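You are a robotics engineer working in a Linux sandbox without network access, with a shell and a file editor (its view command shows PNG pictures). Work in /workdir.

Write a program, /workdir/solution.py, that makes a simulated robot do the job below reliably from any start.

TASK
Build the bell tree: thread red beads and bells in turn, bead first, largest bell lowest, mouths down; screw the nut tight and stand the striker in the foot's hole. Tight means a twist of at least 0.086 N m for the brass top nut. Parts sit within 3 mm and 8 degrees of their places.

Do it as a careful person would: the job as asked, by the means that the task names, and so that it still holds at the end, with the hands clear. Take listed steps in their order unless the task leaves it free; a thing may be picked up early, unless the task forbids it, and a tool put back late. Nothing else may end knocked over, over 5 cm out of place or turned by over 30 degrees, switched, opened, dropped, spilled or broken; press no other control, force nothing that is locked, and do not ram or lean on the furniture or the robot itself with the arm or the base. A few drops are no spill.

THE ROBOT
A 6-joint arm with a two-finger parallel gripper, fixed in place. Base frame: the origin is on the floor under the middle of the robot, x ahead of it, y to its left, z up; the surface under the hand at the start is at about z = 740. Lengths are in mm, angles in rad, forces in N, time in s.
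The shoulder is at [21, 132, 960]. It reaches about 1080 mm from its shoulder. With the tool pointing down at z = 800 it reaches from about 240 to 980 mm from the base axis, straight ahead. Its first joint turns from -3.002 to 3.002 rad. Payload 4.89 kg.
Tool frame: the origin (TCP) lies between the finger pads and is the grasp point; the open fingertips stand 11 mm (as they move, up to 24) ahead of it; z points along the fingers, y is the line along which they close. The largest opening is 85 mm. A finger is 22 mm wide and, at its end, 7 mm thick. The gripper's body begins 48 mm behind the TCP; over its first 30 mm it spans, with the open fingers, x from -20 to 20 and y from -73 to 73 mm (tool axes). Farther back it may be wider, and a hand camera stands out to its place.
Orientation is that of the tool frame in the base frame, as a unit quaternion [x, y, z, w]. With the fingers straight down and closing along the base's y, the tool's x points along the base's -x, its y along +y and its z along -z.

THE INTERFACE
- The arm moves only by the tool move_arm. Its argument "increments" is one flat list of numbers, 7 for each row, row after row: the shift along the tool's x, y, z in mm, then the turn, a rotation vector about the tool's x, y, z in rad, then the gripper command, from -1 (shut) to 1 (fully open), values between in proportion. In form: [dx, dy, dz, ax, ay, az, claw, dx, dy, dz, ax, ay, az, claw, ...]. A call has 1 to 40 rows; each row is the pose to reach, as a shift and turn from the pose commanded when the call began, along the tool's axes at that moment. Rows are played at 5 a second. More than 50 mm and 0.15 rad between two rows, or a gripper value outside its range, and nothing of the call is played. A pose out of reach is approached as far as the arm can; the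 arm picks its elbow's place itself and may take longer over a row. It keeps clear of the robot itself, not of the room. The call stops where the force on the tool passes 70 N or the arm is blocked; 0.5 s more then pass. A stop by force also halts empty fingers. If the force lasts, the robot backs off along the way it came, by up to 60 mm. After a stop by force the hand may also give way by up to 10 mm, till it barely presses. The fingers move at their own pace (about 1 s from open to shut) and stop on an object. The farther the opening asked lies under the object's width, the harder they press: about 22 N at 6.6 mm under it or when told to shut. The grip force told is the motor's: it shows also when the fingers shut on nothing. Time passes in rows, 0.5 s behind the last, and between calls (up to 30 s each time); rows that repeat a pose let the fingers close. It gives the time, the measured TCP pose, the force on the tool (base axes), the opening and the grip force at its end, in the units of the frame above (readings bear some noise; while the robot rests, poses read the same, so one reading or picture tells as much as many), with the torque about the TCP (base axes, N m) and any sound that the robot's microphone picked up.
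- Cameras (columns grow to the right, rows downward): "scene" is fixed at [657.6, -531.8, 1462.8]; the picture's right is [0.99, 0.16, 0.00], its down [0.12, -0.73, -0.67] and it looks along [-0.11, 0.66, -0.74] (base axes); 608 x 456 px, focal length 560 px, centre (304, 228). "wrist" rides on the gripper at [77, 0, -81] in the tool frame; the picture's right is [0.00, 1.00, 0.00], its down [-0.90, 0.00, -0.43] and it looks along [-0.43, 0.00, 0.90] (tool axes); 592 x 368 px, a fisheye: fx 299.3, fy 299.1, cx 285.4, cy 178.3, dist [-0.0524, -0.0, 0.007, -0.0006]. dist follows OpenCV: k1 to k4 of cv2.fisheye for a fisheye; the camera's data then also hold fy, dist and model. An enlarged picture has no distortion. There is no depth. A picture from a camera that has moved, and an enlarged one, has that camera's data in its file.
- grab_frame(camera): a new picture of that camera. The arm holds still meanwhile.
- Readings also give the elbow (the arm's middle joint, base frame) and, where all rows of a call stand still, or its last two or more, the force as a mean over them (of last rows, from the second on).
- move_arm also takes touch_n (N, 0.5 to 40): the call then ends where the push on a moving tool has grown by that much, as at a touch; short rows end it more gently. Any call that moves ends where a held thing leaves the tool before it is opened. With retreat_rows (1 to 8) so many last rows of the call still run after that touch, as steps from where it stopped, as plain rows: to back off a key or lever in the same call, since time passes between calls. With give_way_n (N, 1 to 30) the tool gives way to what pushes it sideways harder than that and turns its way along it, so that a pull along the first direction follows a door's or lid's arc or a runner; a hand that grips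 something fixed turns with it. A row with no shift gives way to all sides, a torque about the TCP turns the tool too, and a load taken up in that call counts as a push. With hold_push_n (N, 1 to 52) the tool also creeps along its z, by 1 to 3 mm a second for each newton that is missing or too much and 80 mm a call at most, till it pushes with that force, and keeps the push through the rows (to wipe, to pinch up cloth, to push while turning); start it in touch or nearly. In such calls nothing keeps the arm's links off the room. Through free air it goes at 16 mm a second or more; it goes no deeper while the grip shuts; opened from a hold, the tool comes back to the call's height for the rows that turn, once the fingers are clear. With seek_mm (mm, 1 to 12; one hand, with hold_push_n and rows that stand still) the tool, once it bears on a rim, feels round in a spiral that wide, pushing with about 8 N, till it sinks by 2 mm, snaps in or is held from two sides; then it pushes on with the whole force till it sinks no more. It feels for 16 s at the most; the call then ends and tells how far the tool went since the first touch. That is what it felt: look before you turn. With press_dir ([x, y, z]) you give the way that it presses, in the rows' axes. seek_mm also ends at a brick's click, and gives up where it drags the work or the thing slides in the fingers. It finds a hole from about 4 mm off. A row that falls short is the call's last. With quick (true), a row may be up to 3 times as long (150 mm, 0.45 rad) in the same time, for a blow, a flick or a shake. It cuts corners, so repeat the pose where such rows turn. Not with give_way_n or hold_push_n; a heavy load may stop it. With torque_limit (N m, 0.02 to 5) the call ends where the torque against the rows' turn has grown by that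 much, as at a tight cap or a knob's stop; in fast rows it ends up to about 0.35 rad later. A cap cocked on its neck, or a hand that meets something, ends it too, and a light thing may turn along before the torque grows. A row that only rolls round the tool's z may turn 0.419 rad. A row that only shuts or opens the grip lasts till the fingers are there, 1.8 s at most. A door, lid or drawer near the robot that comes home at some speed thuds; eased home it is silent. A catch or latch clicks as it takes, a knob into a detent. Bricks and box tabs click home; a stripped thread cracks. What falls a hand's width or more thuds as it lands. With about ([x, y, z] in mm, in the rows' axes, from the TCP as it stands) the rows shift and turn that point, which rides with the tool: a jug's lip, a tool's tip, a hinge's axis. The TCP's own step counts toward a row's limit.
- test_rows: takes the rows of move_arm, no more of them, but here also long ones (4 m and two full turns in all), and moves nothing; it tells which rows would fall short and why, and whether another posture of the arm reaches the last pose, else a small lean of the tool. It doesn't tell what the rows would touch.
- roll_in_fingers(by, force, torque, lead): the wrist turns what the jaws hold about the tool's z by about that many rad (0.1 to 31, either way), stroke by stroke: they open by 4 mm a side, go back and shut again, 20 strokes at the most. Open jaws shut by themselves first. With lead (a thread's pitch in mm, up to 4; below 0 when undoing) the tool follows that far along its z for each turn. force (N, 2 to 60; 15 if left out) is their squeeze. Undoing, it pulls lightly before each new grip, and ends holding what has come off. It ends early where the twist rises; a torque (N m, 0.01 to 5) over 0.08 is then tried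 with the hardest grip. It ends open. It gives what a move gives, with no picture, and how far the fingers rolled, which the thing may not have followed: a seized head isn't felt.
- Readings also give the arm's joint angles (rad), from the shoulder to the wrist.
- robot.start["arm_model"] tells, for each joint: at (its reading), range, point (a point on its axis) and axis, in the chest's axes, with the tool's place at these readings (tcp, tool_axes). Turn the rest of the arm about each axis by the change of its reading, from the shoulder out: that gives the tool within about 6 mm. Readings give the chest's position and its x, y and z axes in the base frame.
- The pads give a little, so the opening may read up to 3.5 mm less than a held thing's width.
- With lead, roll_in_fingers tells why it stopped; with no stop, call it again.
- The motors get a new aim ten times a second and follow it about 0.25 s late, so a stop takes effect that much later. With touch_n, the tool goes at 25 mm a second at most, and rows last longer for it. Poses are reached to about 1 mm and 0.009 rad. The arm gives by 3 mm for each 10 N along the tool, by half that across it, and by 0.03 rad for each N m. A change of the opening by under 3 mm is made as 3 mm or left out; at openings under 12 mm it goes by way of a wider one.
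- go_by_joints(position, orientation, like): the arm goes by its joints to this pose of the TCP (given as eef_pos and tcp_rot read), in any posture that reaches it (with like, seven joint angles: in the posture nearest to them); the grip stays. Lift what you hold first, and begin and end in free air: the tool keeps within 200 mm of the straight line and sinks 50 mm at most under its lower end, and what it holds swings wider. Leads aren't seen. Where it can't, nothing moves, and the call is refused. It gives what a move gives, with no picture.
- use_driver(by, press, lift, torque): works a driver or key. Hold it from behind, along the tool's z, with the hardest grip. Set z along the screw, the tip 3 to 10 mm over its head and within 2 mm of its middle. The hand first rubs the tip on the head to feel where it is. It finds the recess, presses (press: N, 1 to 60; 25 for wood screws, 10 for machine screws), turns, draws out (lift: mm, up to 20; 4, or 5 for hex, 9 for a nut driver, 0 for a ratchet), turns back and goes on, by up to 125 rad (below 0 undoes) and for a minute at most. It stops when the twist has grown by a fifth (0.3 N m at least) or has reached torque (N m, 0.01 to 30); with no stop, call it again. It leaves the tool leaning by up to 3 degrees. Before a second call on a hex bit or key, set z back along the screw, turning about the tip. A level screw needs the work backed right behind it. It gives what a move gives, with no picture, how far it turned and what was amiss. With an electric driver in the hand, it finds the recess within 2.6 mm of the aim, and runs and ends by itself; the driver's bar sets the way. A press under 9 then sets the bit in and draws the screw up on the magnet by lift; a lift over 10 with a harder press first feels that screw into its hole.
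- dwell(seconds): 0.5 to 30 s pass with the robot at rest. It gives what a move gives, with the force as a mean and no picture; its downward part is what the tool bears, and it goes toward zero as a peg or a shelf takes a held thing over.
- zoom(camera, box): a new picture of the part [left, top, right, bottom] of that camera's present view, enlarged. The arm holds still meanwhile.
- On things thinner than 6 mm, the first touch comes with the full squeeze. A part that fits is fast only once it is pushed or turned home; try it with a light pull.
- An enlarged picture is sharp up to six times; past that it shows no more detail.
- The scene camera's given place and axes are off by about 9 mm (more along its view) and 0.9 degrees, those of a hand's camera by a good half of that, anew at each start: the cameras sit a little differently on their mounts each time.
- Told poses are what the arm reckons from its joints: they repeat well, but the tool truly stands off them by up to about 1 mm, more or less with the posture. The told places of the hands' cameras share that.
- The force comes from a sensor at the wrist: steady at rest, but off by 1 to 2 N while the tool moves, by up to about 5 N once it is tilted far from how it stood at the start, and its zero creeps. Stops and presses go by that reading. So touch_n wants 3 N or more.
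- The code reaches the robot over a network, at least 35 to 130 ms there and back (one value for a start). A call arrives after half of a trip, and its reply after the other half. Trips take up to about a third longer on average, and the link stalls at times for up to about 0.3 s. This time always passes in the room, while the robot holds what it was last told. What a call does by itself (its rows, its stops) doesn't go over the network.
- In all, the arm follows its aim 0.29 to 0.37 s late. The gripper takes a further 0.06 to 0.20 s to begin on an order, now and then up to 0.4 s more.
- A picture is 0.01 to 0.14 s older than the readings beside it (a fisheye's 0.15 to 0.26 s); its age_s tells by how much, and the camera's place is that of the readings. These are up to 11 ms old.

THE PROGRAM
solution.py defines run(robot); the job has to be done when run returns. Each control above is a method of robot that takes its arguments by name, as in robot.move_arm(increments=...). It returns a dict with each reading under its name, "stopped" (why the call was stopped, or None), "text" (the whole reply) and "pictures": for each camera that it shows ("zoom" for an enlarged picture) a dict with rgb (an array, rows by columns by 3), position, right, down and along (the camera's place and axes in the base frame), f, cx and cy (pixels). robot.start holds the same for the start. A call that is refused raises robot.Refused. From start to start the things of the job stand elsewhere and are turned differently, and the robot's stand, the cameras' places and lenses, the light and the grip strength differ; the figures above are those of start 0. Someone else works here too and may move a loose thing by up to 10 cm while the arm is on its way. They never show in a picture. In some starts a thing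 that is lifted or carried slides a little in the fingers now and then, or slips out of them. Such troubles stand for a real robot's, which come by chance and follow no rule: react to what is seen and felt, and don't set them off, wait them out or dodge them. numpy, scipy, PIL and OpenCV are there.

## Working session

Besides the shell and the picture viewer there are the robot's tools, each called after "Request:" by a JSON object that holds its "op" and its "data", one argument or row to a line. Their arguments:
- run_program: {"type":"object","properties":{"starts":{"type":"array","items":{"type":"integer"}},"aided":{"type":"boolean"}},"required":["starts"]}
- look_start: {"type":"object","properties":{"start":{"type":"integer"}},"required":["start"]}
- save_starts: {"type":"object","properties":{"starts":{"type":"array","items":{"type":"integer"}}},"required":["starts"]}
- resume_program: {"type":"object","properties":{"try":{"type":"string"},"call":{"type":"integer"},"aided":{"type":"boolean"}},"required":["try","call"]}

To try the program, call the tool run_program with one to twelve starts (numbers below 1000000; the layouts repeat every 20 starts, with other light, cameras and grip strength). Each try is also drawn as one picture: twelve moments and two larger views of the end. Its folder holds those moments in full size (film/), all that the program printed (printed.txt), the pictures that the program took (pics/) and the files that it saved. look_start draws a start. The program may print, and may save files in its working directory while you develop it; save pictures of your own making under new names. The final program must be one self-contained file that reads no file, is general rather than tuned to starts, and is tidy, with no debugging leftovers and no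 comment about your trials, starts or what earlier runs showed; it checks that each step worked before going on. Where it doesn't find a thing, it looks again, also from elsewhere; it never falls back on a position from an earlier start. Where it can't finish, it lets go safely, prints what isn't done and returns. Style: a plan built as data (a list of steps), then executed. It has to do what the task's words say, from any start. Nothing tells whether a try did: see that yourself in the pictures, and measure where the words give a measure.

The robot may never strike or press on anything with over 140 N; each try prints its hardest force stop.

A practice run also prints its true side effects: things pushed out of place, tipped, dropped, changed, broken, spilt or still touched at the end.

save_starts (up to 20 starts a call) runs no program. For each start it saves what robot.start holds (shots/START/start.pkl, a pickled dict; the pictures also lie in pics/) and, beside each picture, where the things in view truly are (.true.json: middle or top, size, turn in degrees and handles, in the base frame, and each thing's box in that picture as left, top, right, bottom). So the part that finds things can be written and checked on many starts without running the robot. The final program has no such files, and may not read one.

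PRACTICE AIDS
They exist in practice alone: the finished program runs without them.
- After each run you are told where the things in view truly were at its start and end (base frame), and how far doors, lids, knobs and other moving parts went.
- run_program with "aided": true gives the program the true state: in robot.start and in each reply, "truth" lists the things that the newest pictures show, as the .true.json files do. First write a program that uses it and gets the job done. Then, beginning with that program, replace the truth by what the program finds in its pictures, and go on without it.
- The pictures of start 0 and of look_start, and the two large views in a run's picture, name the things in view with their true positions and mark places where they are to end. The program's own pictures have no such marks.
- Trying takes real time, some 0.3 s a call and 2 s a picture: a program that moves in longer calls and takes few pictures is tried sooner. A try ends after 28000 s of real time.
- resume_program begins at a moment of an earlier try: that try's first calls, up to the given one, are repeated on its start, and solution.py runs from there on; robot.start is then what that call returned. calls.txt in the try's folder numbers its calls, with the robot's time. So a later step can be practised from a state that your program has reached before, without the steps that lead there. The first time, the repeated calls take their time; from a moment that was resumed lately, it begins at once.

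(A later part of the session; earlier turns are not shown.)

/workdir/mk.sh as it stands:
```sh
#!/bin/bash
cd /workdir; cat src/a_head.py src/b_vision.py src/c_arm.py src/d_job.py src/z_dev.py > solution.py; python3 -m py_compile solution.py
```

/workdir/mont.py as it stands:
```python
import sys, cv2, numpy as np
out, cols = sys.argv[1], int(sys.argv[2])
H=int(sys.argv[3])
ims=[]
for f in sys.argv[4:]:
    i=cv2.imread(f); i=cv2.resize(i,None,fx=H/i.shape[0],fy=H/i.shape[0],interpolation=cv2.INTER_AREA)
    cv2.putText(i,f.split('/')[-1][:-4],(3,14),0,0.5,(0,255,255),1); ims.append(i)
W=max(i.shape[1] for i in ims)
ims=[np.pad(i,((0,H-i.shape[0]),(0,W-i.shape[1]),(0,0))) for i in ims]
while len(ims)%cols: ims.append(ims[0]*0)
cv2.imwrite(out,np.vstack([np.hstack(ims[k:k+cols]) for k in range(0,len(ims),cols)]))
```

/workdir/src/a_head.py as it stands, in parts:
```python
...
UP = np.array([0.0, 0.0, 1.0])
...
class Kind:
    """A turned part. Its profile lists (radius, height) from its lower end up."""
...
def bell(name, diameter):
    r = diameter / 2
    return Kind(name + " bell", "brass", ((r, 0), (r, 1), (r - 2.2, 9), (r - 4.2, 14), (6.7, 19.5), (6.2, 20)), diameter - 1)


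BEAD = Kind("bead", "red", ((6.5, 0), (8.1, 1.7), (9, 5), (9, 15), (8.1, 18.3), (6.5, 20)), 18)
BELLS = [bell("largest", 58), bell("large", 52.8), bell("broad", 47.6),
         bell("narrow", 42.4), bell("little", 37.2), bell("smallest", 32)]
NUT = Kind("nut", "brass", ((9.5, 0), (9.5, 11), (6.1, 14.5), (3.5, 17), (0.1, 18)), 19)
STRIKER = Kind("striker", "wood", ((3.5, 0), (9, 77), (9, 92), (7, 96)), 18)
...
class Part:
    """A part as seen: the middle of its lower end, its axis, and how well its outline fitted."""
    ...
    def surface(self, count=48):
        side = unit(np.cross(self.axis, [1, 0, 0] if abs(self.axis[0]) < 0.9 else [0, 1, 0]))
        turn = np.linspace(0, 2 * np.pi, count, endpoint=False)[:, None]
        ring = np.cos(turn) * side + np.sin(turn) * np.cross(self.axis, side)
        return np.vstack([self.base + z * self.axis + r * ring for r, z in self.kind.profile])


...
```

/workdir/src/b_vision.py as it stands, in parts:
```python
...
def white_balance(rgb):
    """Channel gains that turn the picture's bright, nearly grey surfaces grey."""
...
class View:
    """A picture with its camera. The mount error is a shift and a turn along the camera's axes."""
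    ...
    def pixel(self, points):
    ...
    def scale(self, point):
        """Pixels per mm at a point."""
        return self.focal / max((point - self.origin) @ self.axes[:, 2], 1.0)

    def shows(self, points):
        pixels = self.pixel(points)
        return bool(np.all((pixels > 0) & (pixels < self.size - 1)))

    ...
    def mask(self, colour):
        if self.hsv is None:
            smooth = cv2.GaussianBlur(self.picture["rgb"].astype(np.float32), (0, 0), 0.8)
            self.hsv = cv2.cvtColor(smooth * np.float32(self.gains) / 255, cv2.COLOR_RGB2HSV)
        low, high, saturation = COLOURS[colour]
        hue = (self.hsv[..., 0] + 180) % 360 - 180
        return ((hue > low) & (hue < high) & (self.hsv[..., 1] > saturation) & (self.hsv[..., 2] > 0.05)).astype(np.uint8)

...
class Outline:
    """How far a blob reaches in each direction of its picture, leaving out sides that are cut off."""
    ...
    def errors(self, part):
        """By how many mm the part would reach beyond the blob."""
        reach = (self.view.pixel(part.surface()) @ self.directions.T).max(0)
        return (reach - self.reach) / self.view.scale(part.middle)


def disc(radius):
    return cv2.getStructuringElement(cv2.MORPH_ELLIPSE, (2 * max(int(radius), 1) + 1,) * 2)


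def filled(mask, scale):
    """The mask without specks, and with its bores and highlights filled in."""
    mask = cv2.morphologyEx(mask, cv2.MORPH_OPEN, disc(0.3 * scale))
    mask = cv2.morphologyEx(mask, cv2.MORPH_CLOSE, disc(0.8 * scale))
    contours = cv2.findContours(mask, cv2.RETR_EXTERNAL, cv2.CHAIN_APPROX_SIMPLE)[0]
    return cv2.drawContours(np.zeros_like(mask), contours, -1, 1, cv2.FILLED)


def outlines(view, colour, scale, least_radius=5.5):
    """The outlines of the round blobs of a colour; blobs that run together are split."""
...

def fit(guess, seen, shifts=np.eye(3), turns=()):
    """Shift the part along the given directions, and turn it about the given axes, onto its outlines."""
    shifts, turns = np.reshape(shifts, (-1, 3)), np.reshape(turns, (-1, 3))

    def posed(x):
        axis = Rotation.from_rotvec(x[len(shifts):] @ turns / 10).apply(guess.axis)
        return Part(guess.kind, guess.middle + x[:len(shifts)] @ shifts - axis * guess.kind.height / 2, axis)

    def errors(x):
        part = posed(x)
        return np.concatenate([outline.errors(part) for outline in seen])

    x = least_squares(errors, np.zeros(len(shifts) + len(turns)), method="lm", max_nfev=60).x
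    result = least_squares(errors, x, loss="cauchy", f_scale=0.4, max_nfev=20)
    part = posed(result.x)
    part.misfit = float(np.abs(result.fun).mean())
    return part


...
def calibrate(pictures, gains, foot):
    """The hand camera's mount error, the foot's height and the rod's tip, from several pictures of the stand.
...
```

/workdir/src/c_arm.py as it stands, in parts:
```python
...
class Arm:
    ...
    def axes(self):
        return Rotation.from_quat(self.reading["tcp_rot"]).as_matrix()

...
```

View /workdir/runs/009_start1/film.png

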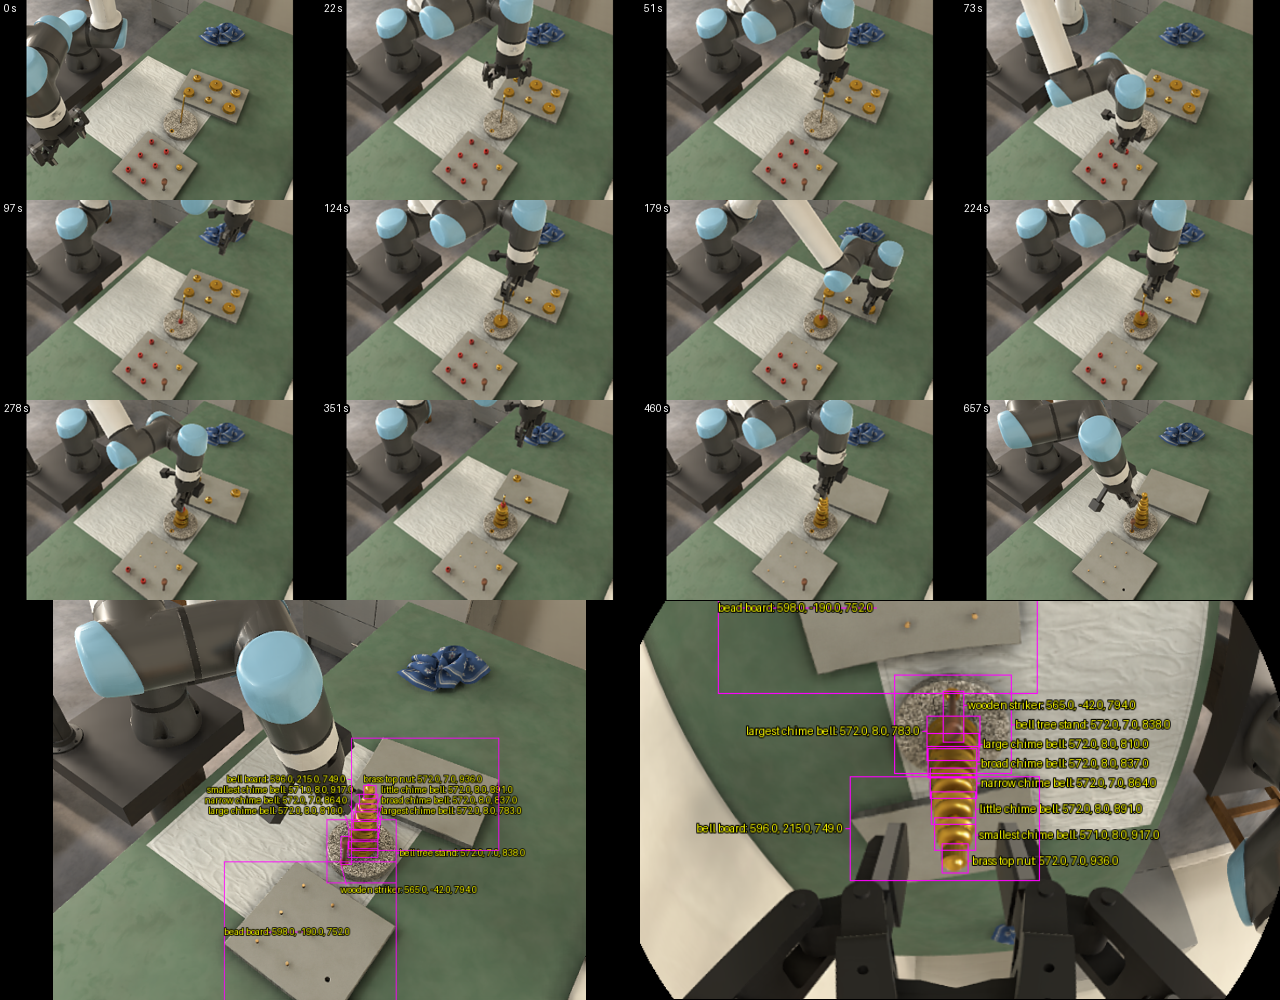

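```bash
cd /workdir && cat > ld.py <<'EOF'
import pickle, cv2, numpy as np
np.set_printoptions(precision=2, suppress=True, linewidth=220)
def load(run):
    calls = pickle.load(open(f'runs/{run}/calls.pkl','rb'))
    for n,kw,r in calls:
        for k,p in r.get('pictures',{}).items():
            p['rgb'] = np.ascontiguousarray(cv2.imdecode(p['rgb'],1)[...,::-1])
    return calls
def src(g):
    for f in ('a_head','b_vision','c_arm'):
        exec(open(f'/workdir/src/{f}.py').read(), g)
def tile(ims, cols, size, out):
    ims=[cv2.resize(i,(size,int(size*i.shape[0]/i.shape[1])),interpolation=cv2.INTER_AREA) for i in ims]
    h=max(i.shape[0] for i in ims)
    ims=[np.vstack([i,np.zeros((h-i.shape[0],size,3),np.uint8)]) for i in ims]
    while len(ims)%cols: ims.append(np.zeros_like(ims[0]))
    cv2.imwrite(out, np.vstack([np.hstack(ims[i:i+cols]) for i in range(0,len(ims),cols)])[...,::-1])
EOF
python3 - <<'EOF'
from ld import *
c=load('009_start1')
for i,(n,kw,r) in enumerate(c):
    if 55<i<135 or i>384: print(i,n,r.get('t'),r.get('eef_pos'),r.get('width'),kw.get('box',''), list(r.get('pictures',{})))
EOF
```

```text
56 move_arm 67.3 [605.5, -206.4, 1014.3] 85.1  []
57 zoom None None None [144, 0, 426, 282] ['zoom']
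58 move_arm 68.8 [598.4, -126.0, 984.9] 44.5  []
59 move_arm 70.1 [598.6, -126.2, 897.4] 44.5  []
60 zoom None None None [191, 42, 381, 233] ['zoom']
61 move_arm 71.7 [599.0, -125.1, 833.2] 44.5  []
62 zoom None None None [221, 110, 355, 243] ['zoom']
63 move_arm 73.1 [598.7, -124.3, 833.5] 44.5  []
64 zoom None None None [221, 110, 354, 243] ['zoom']
65 move_arm 74.8 [598.2, -125.1, 808.6] 38.3  []
66 move_arm 76.5 [598.7, -124.5, 784.6] 38.3  []
67 move_arm 78.3 [598.7, -124.5, 784.6] 18.0  []
68 zoom None None None [236, 175, 343, 282] ['zoom']
69 move_arm 79.5 [598.8, -124.4, 804.5] 18.0  []
70 move_arm 81.2 [599.1, -125.3, 984.9] 18.0  []
71 move_arm 82.7 [601.4, 8.7, 985.7] 18.0  []
72 dwell 83.7 [601.4, 8.2, 985.6] 18.0  []
73 zoom None None None [214, 16, 359, 161] ['zoom']
74 zoom None None None [233, 175, 340, 282] ['zoom']
75 move_arm 85.4 [572.6, 8.4, 969.1] 18.0  []
76 move_arm 87.7 [572.0, 8.6, 949.9] 18.0  []
77 move_arm 90.7 [571.7, 9.3, 892.9] 18.0  []
78 move_arm 92.4 [571.8, 9.2, 892.9] 34.0  []
79 move_arm 93.7 [571.7, 8.3, 984.9] 34.0  []
80 move_arm 94.5 [602.1, 8.4, 985.2] 34.0  []
81 zoom None None None [215, 16, 359, 161] ['zoom']
82 move_arm 96.8 [588.7, 260.9, 985.3] 83.2  []
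83 move_arm 98.1 [589.7, 260.2, 898.1] 83.2  []
84 zoom None None None [167, 14, 405, 252] ['zoom']
85 move_arm 99.7 [589.0, 259.8, 833.5] 83.2  []
86 zoom None None None [187, 70, 389, 272] ['zoom']
87 move_arm 101.1 [589.1, 259.8, 833.6] 83.2  []
88 zoom None None None [186, 71, 388, 272] ['zoom']
89 move_arm 102.8 [589.0, 259.8, 804.1] 77.2  []
90 move_arm 104.4 [589.6, 259.8, 779.8] 77.2  []
91 move_arm 106.3 [589.5, 259.7, 780.1] 56.0  []
92 zoom None None None [187, 122, 392, 326] ['zoom']
93 move_arm 107.6 [589.5, 259.8, 799.6] 56.0  []
94 move_arm 109.2 [588.8, 260.2, 984.8] 56.0  []
95 move_arm 111.5 [600.5, 8.5, 985.6] 56.0  []
96 dwell 112.5 [600.5, 8.9, 985.5] 56.0  []
97 zoom None None None [214, 18, 359, 163] ['zoom']
98 zoom None None None [187, 122, 392, 327] ['zoom']
99 move_arm 114.2 [571.3, 9.0, 964.0] 56.0  []
100 move_arm 117.5 [572.1, 8.5, 933.6] 56.0  []
101 move_arm 119.9 [572.1, 8.9, 892.9] 56.0  []
102 move_arm 121.6 [572.1, 9.0, 892.9] 73.3  []
103 move_arm 122.9 [571.9, 8.8, 985.5] 73.3  []
104 move_arm 123.7 [601.7, 8.6, 984.4] 73.3  []
105 zoom None None None [214, 17, 359, 162] ['zoom']
106 move_arm 125.4 [532.4, -126.2, 984.6] 43.9  []
107 move_arm 126.7 [532.7, -125.8, 897.6] 43.9  []
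108 zoom None None None [191, 44, 381, 234] ['zoom']
109 move_arm 128.3 [533.2, -124.3, 832.7] 43.9  []
110 zoom None None None [220, 111, 354, 245] ['zoom']
111 move_arm 129.7 [533.9, -125.3, 832.8] 43.9  []
112 zoom None None None [222, 110, 355, 244] ['zoom']
113 move_arm 131.3 [534.1, -125.4, 808.2] 38.0  []
114 move_arm 132.9 [534.0, -125.3, 784.5] 38.0  []
115 move_arm 134.8 [534.0, -125.3, 784.6] 18.0  []
116 zoom None None None [236, 175, 343, 282] ['zoom']
117 move_arm 136.1 [534.0, -125.3, 804.6] 18.0  []
118 move_arm 137.7 [532.9, -124.7, 985.1] 18.0  []
119 move_arm 139.2 [601.8, 9.9, 985.4] 18.0  []
120 dwell 140.3 [601.6, 9.1, 985.6] 18.0  []
121 zoom None None None [214, 15, 360, 161] ['zoom']
122 zoom None None None [233, 174, 340, 281] ['zoom']
123 move_arm 141.9 [572.2, 8.9, 968.2] 18.0  []
124 move_arm 144.2 [572.5, 8.9, 953.1] 18.0  []
125 zoom None None None [235, 174, 342, 281] ['zoom']
126 move_arm 160.5 [570.9, 8.7, 889.5] 18.0  []
127 move_arm 161.4 [570.7, 8.9, 893.0] 18.0  []
128 move_arm 163.7 [571.2, 8.5, 892.7] 33.7  []
129 move_arm 165.0 [569.8, 9.1, 985.3] 34.0  []
130 move_arm 165.8 [601.3, 9.4, 985.1] 34.0  []
131 zoom None None None [212, 17, 357, 162] ['zoom']
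132 move_arm 168.5 [688.7, 184.9, 984.4] 77.9  []
133 move_arm 169.9 [689.2, 184.0, 897.9] 77.9  []
134 zoom None None None [173, 19, 404, 250] ['zoom']
385 move_arm 640.2 [668.0, -234.7, 893.0] 43.6  []
386 move_arm 641.7 [667.3, -239.0, 868.2] 37.6  []
387 move_arm 643.3 [667.6, -239.8, 843.5] 37.6  []
388 move_arm 645.2 [667.5, -239.7, 843.5] 18.0  []
389 zoom None None None [197, 91, 384, 278] ['zoom']
390 move_arm 646.4 [667.4, -239.4, 864.1] 17.6  []
391 move_arm 647.3 [667.1, -239.4, 889.6] 17.6  []
392 move_arm 649.0 [561.1, -103.7, 889.5] 17.6  []
393 zoom None None None [204, 102, 390, 289] ['zoom']
394 move_arm 650.6 [567.5, -47.7, 872.2] 17.6  []
395 zoom None None None [201, 92, 388, 279] ['zoom']
396 move_arm 652.4 [566.6, -47.8, 864.7] 17.6  []
397 move_arm 654.1 [566.7, -47.9, 865.0] 36.4  []
398 move_arm 655.6 [565.4, -62.6, 912.8] 36.4  []
399 zoom None None None [229, 71, 355, 197] ['zoom']
400 move_arm 656.9 [561.2, -92.7, 1015.6] 36.4  []
```

```bash
cd /workdir && python3 - <<'EOF'
from ld import *
src(globals())
c=load('009_start1')
g=white_balance(c[0][2]['pictures']['wrist']['rgb'])
ims=[]
for i,col in ((68,'red'),(74,'red'),(92,'brass'),(98,'brass'),(125,'red'),(389,'wood'),(393,'wood'),(395,'wood')):
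    p=c[i][2]['pictures']['zoom']
    v=View(p,g)
    im=p['rgb'].copy()
    m=filled(v.mask(col),5)
    cs=cv2.findContours(m,cv2.RETR_EXTERNAL,cv2.CHAIN_APPROX_NONE)[0]
    cv2.drawContours(im,cs,-1,(0,255,255),1)
    ims.append(im)
tile(ims,4,400,'m.png')
EOF
```

```text
(no output)
```

View /workdir/m.png

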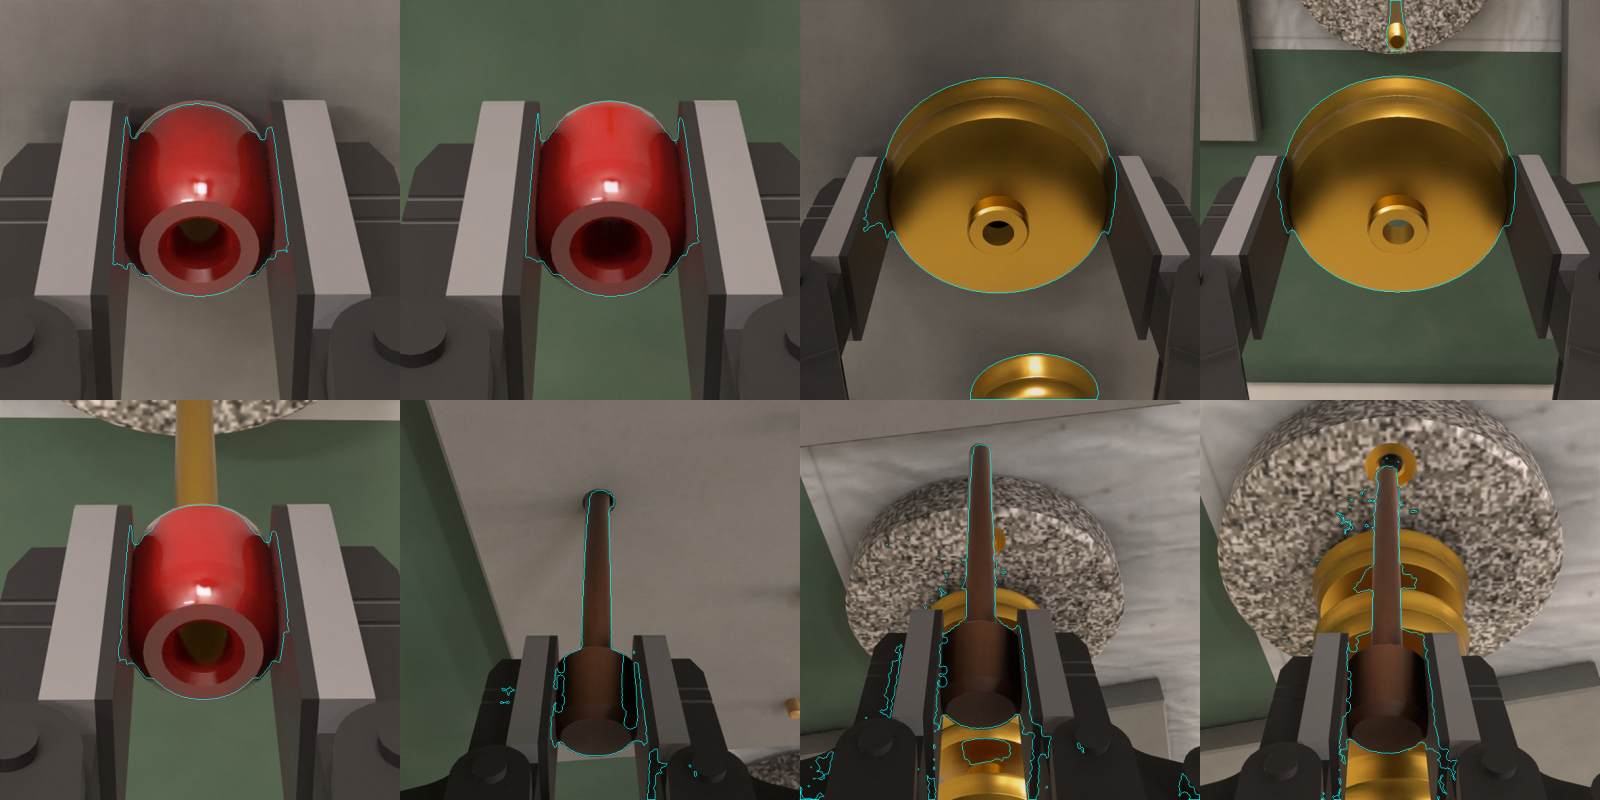

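```bash
cd /workdir && grep -n 'calib' runs/009_start1/dbg.txt; ls runs/004_start0/pics | head -50; python3 - <<'EOF'
import json,glob
print(json.dumps(json.load(open(glob.glob('shots/1/pics/*scene*.true.json')[0]))[:30],indent=None)[:3000])
EOF
nproc; free -g
```

```text
6:===== calibrate the camera
57:calib [-0.76  5.37 -4.14 -0.   -0.    0.  ] 0.29 rise 4.41 foot [571.56   8.13 766.08]
000_scene.json
000_scene.png
000_wrist.json
000_wrist.png
003_wrist.json
003_wrist.png
004_zoom.json
004_zoom.png
007_wrist.json
007_wrist.png
008_zoom.json
008_zoom.png
010_wrist.json
010_wrist.png
011_zoom.json
011_zoom.png
017_wrist.json
017_wrist.png
018_zoom.json
018_zoom.png
020_wrist.json
020_wrist.png
021_zoom.json
021_zoom.png
026_wrist.json
026_wrist.png
027_zoom.json
027_zoom.png
030_wrist.json
030_wrist.png
031_zoom.json
031_zoom.png
035_wrist.json
035_wrist.png
036_zoom.json
036_zoom.png
039_wrist.json
039_wrist.png
040_zoom.json
040_zoom.png
045_wrist.json
045_wrist.png
046_zoom.json
046_zoom.png
048_wrist.json
048_wrist.png
049_zoom.json
049_zoom.png
054_wrist.json
054_wrist.png
2
               total        used        free      shared  buff/cache   available
Mem:               3           0           3           0           0           3
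Swap:              0           0           0Traceback (most recent call last):
  File "<stdin>", line 2, in <module>
KeyError: slice(None, 30, None)
```

```bash
cd /workdir && python3 - <<'EOF'
import json,glob
d=json.load(open(glob.glob('shots/1/pics/*scene*.true.json')[0]))
print(json.dumps(d)[:2500])
EOF
python3 mont.py m.png 4 390 runs/004_start0/pics/{004,008,011,018,021,027,031,036,040,046,049}_zoom.png
```

```text
{"time_s": 0.0, "things": [{"name": "bell tree stand", "centre": [571.0, 8.0, 838.0], "size": [132.0, 132.0, 197.0], "yaw": -97.0, "tilt": 0, "foot_top_z": [740.0, 937.0], "box": [312, 215, 391, 321]}, {"name": "red spacer bead", "centre": [598.0, -125.0, 768.0], "size": [18.0, 18.0, 20.0], "yaw": -90.0, "tilt": 0, "foot_top_z": [758.0, 778.0], "box": [313, 339, 325, 354]}, {"name": "largest chime bell", "centre": [589.0, 260.0, 768.0], "size": [58.0, 58.0, 20.0], "yaw": -81.0, "tilt": 0, "foot_top_z": [758.0, 778.0], "box": [416, 182, 448, 209]}, {"name": "red spacer bead", "centre": [598.0, -190.0, 768.0], "size": [18.0, 18.0, 20.0], "yaw": -90.0, "tilt": 0, "foot_top_z": [758.0, 778.0], "box": [288, 371, 300, 386]}, {"name": "large chime bell", "centre": [690.0, 184.0, 768.0], "size": [53.0, 53.0, 20.0], "yaw": -81.0, "tilt": 0, "foot_top_z": [758.0, 778.0], "box": [446, 234, 477, 261]}, {"name": "red spacer bead", "centre": [598.0, -255.0, 768.0], "size": [18.0, 18.0, 20.0], "yaw": -90.0, "tilt": 0, "foot_top_z": [758.0, 778.0], "box": [260, 405, 273, 421]}, {"name": "broad chime bell", "centre": [516.0, 157.0, 768.0], "size": [47.0, 47.0, 20.0], "yaw": -81.0, "tilt": 0, "foot_top_z": [758.0, 778.0], "box": [358, 199, 384, 223]}, {"name": "red spacer bead", "centre": [533.0, -125.0, 768.0], "size": [18.0, 18.0, 20.0], "yaw": -90.0, "tilt": 0, "foot_top_z":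 [758.0, 778.0], "box": [280, 317, 291, 331]}, {"name": "narrow chime bell", "centre": [676.0, 273.0, 768.0], "size": [42.0, 42.0, 20.0], "yaw": -81.0, "tilt": 0, "foot_top_z": [758.0, 778.0], "box": [465, 202, 489, 223]}, {"name": "red spacer bead", "centre": [533.0, -190.0, 768.0], "size": [18.0, 18.0, 20.0], "yaw": -90.0, "tilt": 0, "foot_top_z": [758.0, 778.0], "box": [254, 347, 266, 362]}, {"name": "little chime bell", "centre": [502.0, 246.0, 768.0], "size": [37.0, 37.0, 20.0], "yaw": -81.0, "tilt": 0, "foot_top_z": [758.0, 778.0], "box": [379, 170, 399, 188]}, {"name": "red spacer bead", "centre": [533.0, -255.0, 768.0], "size": [18.0, 18.0, 20.0], "yaw": -90.0, "tilt": 0, "foot_top_z": [758.0, 778.0], "box": [226, 380, 239, 395]}, {"name": "smallest chime bell", "centre": [603.0, 171.0, 768.0], "size": [32.0, 32.0, 20.0], "yaw": -81.0, "tilt": 0, "foot_top_z": [758.0, 778.0], "box": [406, 220, 424, 237]}, {"name": "wooden striker", "centre": [666.0, -235.0, 791.0], "size": [18.0, 18.0, 96.0], "yaw": -90.0, "tilt": 0, "foot_top_z": [743.0, 839.0], "box": [308, 406, 321, 435]}, {"name": "brass t
```

View /workdir/m.png

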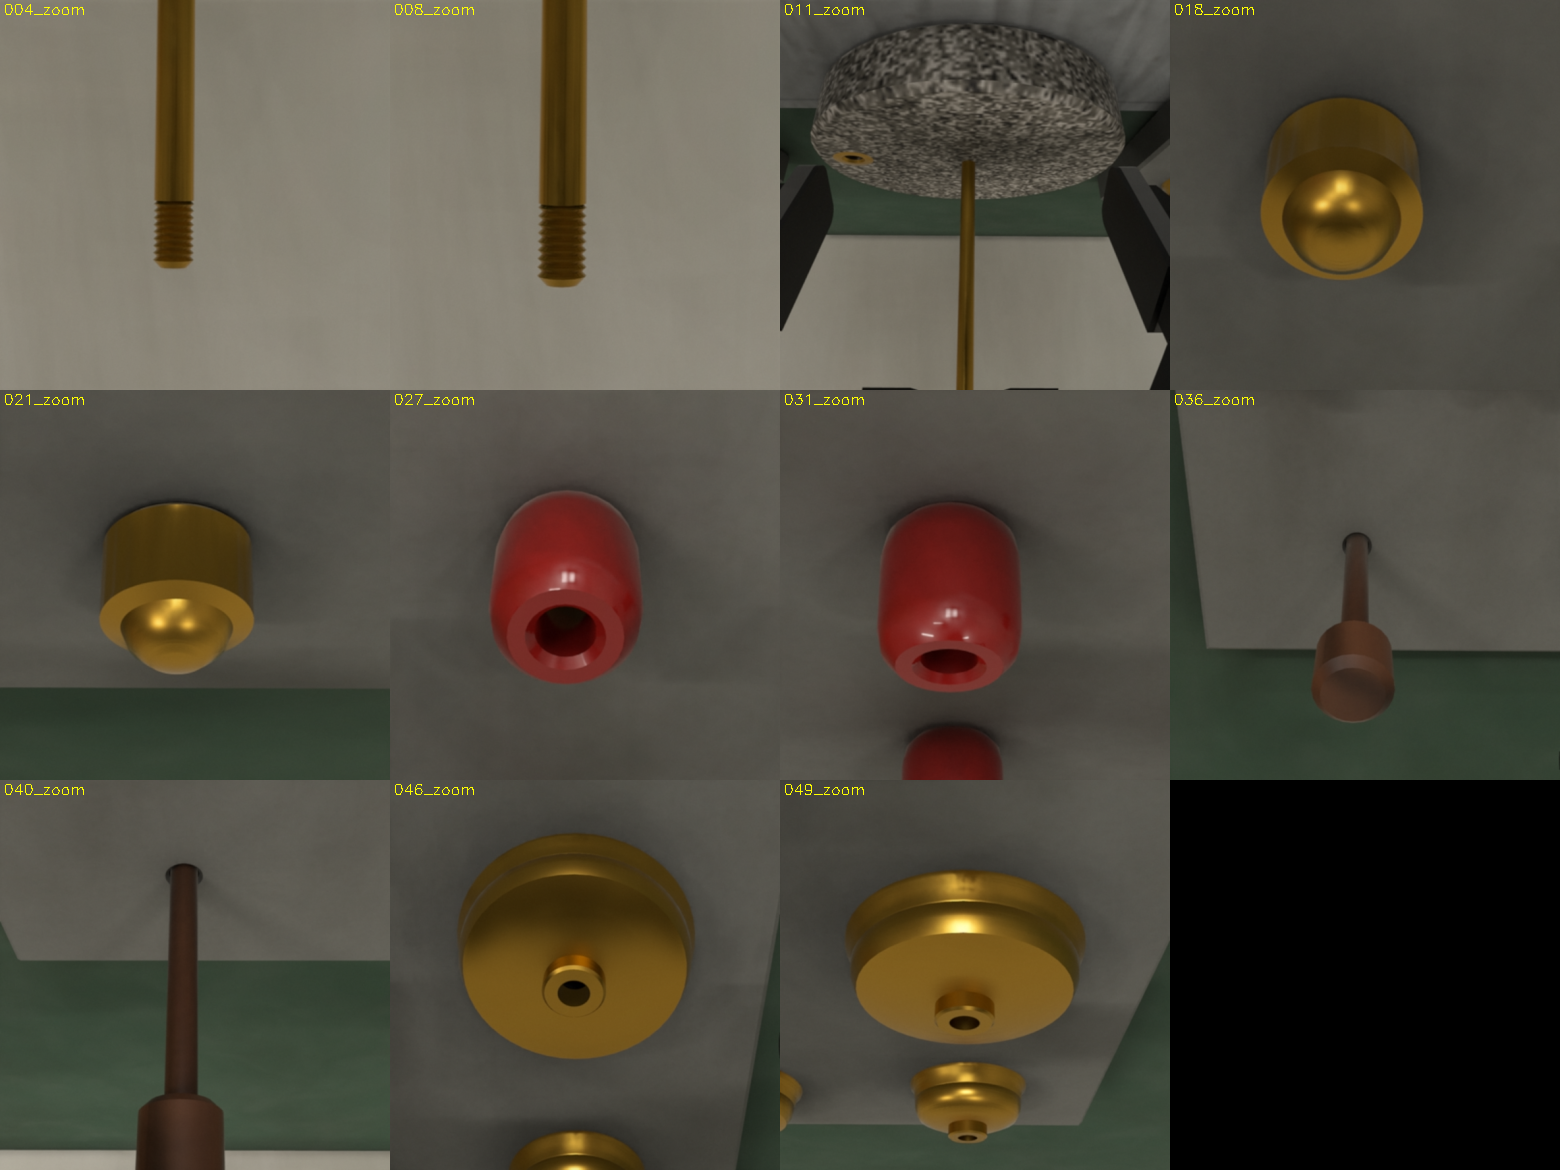

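```bash
cd /workdir && cat > prof.py <<'EOF'
from ld import *
src(globals())
c=load('009_start1')
g=white_balance(c[0][2]['pictures']['wrist']['rgb'])
# recompute the mount error
idx=[i for i,(n,kw,r) in enumerate(c) if n=='zoom']
pics=[c[i][2]['pictures']['zoom'] for i in idx[1:10]]
me,z,e=calibrate(pics,g,np.array([571,8,766.]))
print(me,z,e)
me=me+np.r_[View(pics[0]).axes.T@(4.41*UP),0,0,0]
print(me.round(4).tolist())
pickle.dump(me,open('me9.pkl','wb'))
truth={0:(589.3,260),1:(689.7,184.2),2:(515.7,157.3),3:(675.9,273),4:(502,246.4),5:(602.8,171),'nut':(667,-145)}
data=[]
for k,xy in truth.items():
    kind=NUT if k=='nut' else BELLS[k]
    part=Part(kind,np.array([*xy,758.08]))
    obs=[]
    for i in idx:
        r=c[i-1][2]
        if 'width' not in r or r['width']<kind.grip_width+15: continue
        v=View(c[i][2]['pictures']['zoom'],g,me)
        if not v.shows(part.surface()) or v.scale(part.middle)<2.2: continue
        os_=outlines(v,'brass',v.scale(part.middle))
        if not os_: continue
        o=min(os_,key=lambda o:np.linalg.norm(o.middle-v.pixel(part.middle)))
        if np.abs(o.errors(part)).mean()<1.2: obs.append(o)
    print(kind.name,len(obs),[round(o.view.scale(part.middle),1) for o in obs])
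    data.append((k,xy,obs))
def bellk(k,p):
    R=[29,26.4,23.8,21.2,18.6,16][k]+p[0]
    return Kind('b','brass',((R,0),(R,p[1]),(R-p[2],p[3]),(R-p[4],p[5]),(R-p[6],p[7]),(6.7,19.3),(6,20)),0)
def res(x):
    out=[]
    for j,(k,xy,obs) in enumerate(data[:6]):
        part=Part(bellk(k,x[:8]),np.array([xy[0]+x[8+2*j],xy[1]+x[9+2*j],758.08]))
        out+= [o.errors(part) for o in obs]
    return np.concatenate(out)
r=least_squares(res,[0,1,2.2,9,3,12.5,4.5,15]+[0]*12,loss='soft_l1',f_scale=0.2)
print(r.x,np.abs(r.fun).mean())
k,xy,obs=data[6]
def nutk(p): return Kind('n','brass',((p[0],0),(p[0],p[1]))+tuple((p[2]*np.cos(a),18-p[2]+p[2]*np.sin(a)) for a in np.linspace(0,1.55,7)),0)
r=least_squares(lambda x:np.concatenate([o.errors(Part(nutk(x),np.array([xy[0]+x[3],xy[1]+x[4],758.08]))) for o in obs]),[9.5,11,7,0,0],loss='soft_l1',f_scale=0.2)
print(r.x,np.abs(r.fun).mean())
EOF
python3 prof.py
```

```text
[-0.7   3.36 -0.23 -0.   -0.    0.  ] 761.6638438508553 0.2904616253366551
[-0.6731, 5.2582, -4.2117, -0.0034, -0.0031, 0.0047]
largest bell 3 [np.float64(2.7), np.float64(4.7), np.float64(4.7)]
large bell 3 [np.float64(2.8), np.float64(5.0), np.float64(5.0)]
broad bell 3 [np.float64(2.9), np.float64(5.2), np.float64(5.2)]
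narrow bell 4 [np.float64(2.3), np.float64(3.0), np.float64(5.5), np.float64(5.5)]
little bell 4 [np.float64(3.2), np.float64(3.1), np.float64(5.9), np.float64(5.9)]
smallest bell 6 [np.float64(2.6), np.float64(3.3), np.float64(2.5), np.float64(3.2), np.float64(6.2), np.float64(6.3)]
nut 4 [np.float64(3.2), np.float64(3.6), np.float64(7.5), np.float64(7.5)]
[ 0.46 -0.63  2.64 10.25  3.09 11.6   3.56 12.54  0.2  -0.12  0.52  0.05  0.53  0.07  0.31  0.24  0.42  0.14  0.24  0.01] 0.13228367987564602
[ 9.65 11.9  -3.11 -0.13  0.08] 0.11518341052500615
```

```bash
cd /workdir && python3 - <<'EOF'
import re
a=open('src/a_head.py').read()
a=a.replace('((r, 0), (r, 1), (r - 2.2, 9), (r - 4.2, 14), (6.7, 19.5), (6.2, 20)), diameter - 1)','((r + 0.4, 0), (r - 2.2, 10.3), (r - 3.1, 12.5), (6.7, 19.3), (6, 20)), diameter - 1.7)')
a=a.replace('((9.5, 0), (9.5, 11), (6.1, 14.5), (3.5, 17), (0.1, 18))','((9.6, 0), (9.6, 11.9), (6.1, 14.5), (3.5, 17), (0.1, 18))')
open('src/a_head.py','w').write(a)
b=open('src/b_vision.py').read()
b=b.replace('''def fit(guess, seen,''','''def held_outline(view, part):
    """The near and far edges of a part between the fingers, whose pads take on its colour; or None."""
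    scale = view.scale(part.middle)
    rows, columns = np.indices(view.size[::-1])
    lane = np.abs(columns - view.pixel(part.middle)[0]) < 0.62 * part.kind.radius * scale
    mask = view.mask(part.kind.colour)
    count, labels = cv2.connectedComponents(filled(mask * lane, scale))
    expected = cv2.fillConvexPoly(np.zeros_like(mask), cv2.convexHull(view.pixel(part.surface()).astype(np.int32)), 1)
    covered = labels[(expected > 0) & lane]
    if np.mean(covered > 0) < 0.3:
        return None
    blob = labels == np.bincount(covered[covered > 0], minlength=count).argmax()
    outline = Outline(view, blob, cv2.dilate((~lane).astype(np.uint8), disc(0.1 * part.kind.radius * scale)) > 0)
    return outline if len(outline.reach) >= 6 else None


def fit(guess, seen,''')
open('src/b_vision.py','w').write(b)
EOF
cat > t2.py <<'EOF'
from ld import *
src(globals())
c=load('009_start1')
g=white_balance(c[0][2]['pictures']['wrist']['rgb'])
me=pickle.load(open('me9.pkl','rb'))
kinds=[BEAD,*BELLS,NUT]
for i,(n,kw,r) in enumerate(c):
    if n!='zoom' or i>380: continue
    j=i
    while 'width' not in c[j][2]: j-=1
    r0=c[j][2]
    if r0['finger_force']<10 or r0['width']<5: continue
    kind=min(kinds,key=lambda k:abs(k.grip_width-r0['width']))
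    ax=Rotation.from_quat(r0['tcp_rot']).as_matrix(); pos=np.array(r0['eef_pos'])
    if pos[2]<800: z0=pos[2]-758.08
    part=Part(kind,pos+ax@[0,0,z0],-ax[:,2])
    v=View(r['pictures']['zoom'],g,me)
    if not v.shows(part.surface()): continue
    o=held_outline(v,part)
    f=fit(part,[o],ax.T[:2]); f2=fit(part,[o],ax.T)
    t=min(r['truth'],key=lambda t:np.linalg.norm(t['centre']-part.middle))
    print(i,kind.name,len(o.reach),(f.base-pos)@ax,round(f.misfit,2),(f2.base-pos)@ax,round(f2.misfit,2),'truth',(np.array(t['centre'])-pos)@ax+[0,0,kind.height/2],t['tilt'])
EOF
python3 t2.py
```

```text
68 bead 19 [ 0.07 -0.55 26.52] 0.18 [-1.09 -0.42 28.14] 0.06 truth [ 0.74 -0.45 26.6 ] 0
74 bead 19 [ 0.26 -0.41 26.52] 0.07 [ 0.05 -0.4  26.81] 0.06 truth [ 0.44 -0.19 26.6 ] 0
92 largest bell 16 [-0.03 -0.1  22.02] 0.18 [ 0.46 -0.29 21.24] 0.04 truth [ 0.56 -0.67 22.1 ] 0
98 largest bell 17 [-0.22 -0.1  22.02] 0.32 [ 0.55 -0.33 20.74] 0.02 truth [ 0.49 -0.87 21.5 ] 0
116 bead 18 [ 0.56 -0.59 26.52] 0.11 [-0.14 -0.57 27.5 ] 0.06 truth [ 1.01 -0.72 26.6 ] 0
122 bead 20 [ 0.42 -0.22 26.52] 0.08 [ 0.24 -0.22 26.78] 0.08 truth [ 0.7  -0.02 26.6 ] 0
125 bead 20 [ 0.46 -0.4  26.52] 0.07 [ 0.2  -0.38 26.87] 0.07 truth [ 0.5   0.04 27.1 ] 0
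142 large bell 17 [-0.57 -0.27 22.82] 0.19 [-0.03 -0.36 22.01] 0.03 truth [-0.47 -0.08 22.9 ] 0
148 large bell 17 [-0.8  -0.15 22.82] 0.3 [ 0.04 -0.38 21.47] 0.02 truth [-0.84 -0.86 22.79] 1
166 bead 17 [-0.15 -0.63 26.02] 0.07 [-0.61 -0.54 26.66] 0.05 truth [ 1.03  0.06 26.1 ] 0
172 bead 18 [ 0.09 -0.4  26.02] 0.07 [ 0.17 -0.41 25.91] 0.06 truth [ 0.28 -0.43 26.1 ] 0
190 broad bell 17 [ 0.2  -0.16 23.42] 0.2 [ 0.81 -0.25 22.48] 0.02 truth [ 0.63 -0.02 23.5 ] 0
196 broad bell 17 [ 0.6  -0.24 23.42] 0.16 [ 1.12 -0.32 22.64] 0.02 truth [ 0.44 -0.62 23.6 ] 0
214 bead 18 [ 0.08 -0.42 26.42] 0.07 [-0.19 -0.38 26.79] 0.06 truth [ 0.53  0.08 26.5 ] 0
220 bead 18 [-0.12 -0.3  26.42] 0.05 [-0.15 -0.3  26.46] 0.05 truth [ 0.41 -0.76 26.3 ] 1
238 narrow bell 15 [ 0.28 -0.34 24.72] 0.11 [-0.11 -0.28 25.3 ] 0.04 truth [ 0.71 -0.69 24.8 ] 0
244 narrow bell 17 [ 0.09 -0.27 24.72] 0.08 [-0.17 -0.25 25.12] 0.04 truth [ 0.31 -0.5  23.9 ] 0
247 narrow bell 8 [-0.16 -0.34 24.72] 0.05 [ 5.66 -0.52 18.56] 0.02 truth [ 0.38 -0.39 24.4 ] 0
264 bead 18 [-0.78 -0.65 26.02] 0.08 [-1.38 -0.53 26.83] 0.06 truth [ 0.17 -0.3  26.1 ] 1
270 bead 19 [-0.55 -0.88 26.02] 0.06 [-0.43 -0.89 25.85] 0.06 truth [-0.58 -1.24 26.4 ] 1
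288 little bell 17 [-0.02 -0.47 24.62] 0.04 [-0.18 -0.43 24.86] 0.03 truth [ 0.21 -0.5  24.7 ] 0
294 little bell 16 [ 0.19 -0.43 24.62] 0.16 [-0.47 -0.27 25.62] 0.02 truth [ 0.1  -0.17 24.7 ] 0
312 bead 18 [ 0.54 -0.33 26.02] 0.08 [ 0.11 -0.31 26.63] 0.07 truth [ 1.13  0.09 26.1 ] 0
318 bead 19 [ 0.62 -0.46 26.02] 0.07 [ 0.52 -0.46 26.16] 0.07 truth [ 1.18 -0.65 26.2 ] 0
336 smallest bell 18 [ 0.35 -0.34 24.92] 0.11 [ 0.65 -0.39 24.45] 0.09 truth [ 0.61 -0.29 25.  ] 0
342 smallest bell 18 [ 0.5  -0.43 24.92] 0.11 [ 0.5  -0.43 24.92] 0.11 truth [ 1.11 -0.55 25.6 ] 0
345 smallest bell 9 [ 0.87 -0.22 24.92] 0.18 [-22.4    0.09  51.24] 0.09 truth [ 0.32 -0.86 25.  ] 0
362 nut 15 [-0.03 -0.27 26.02] 0.06 [-0.4  -0.24 26.56] 0.02 truth [ 0.94 -0.21 26.1 ] 0
368 nut 15 [ 0.1  -0.69 26.02] 0.09 [-0.5  -0.64 26.89] 0.01 truth [ 1.01 -0.42 26.8 ] 0
```

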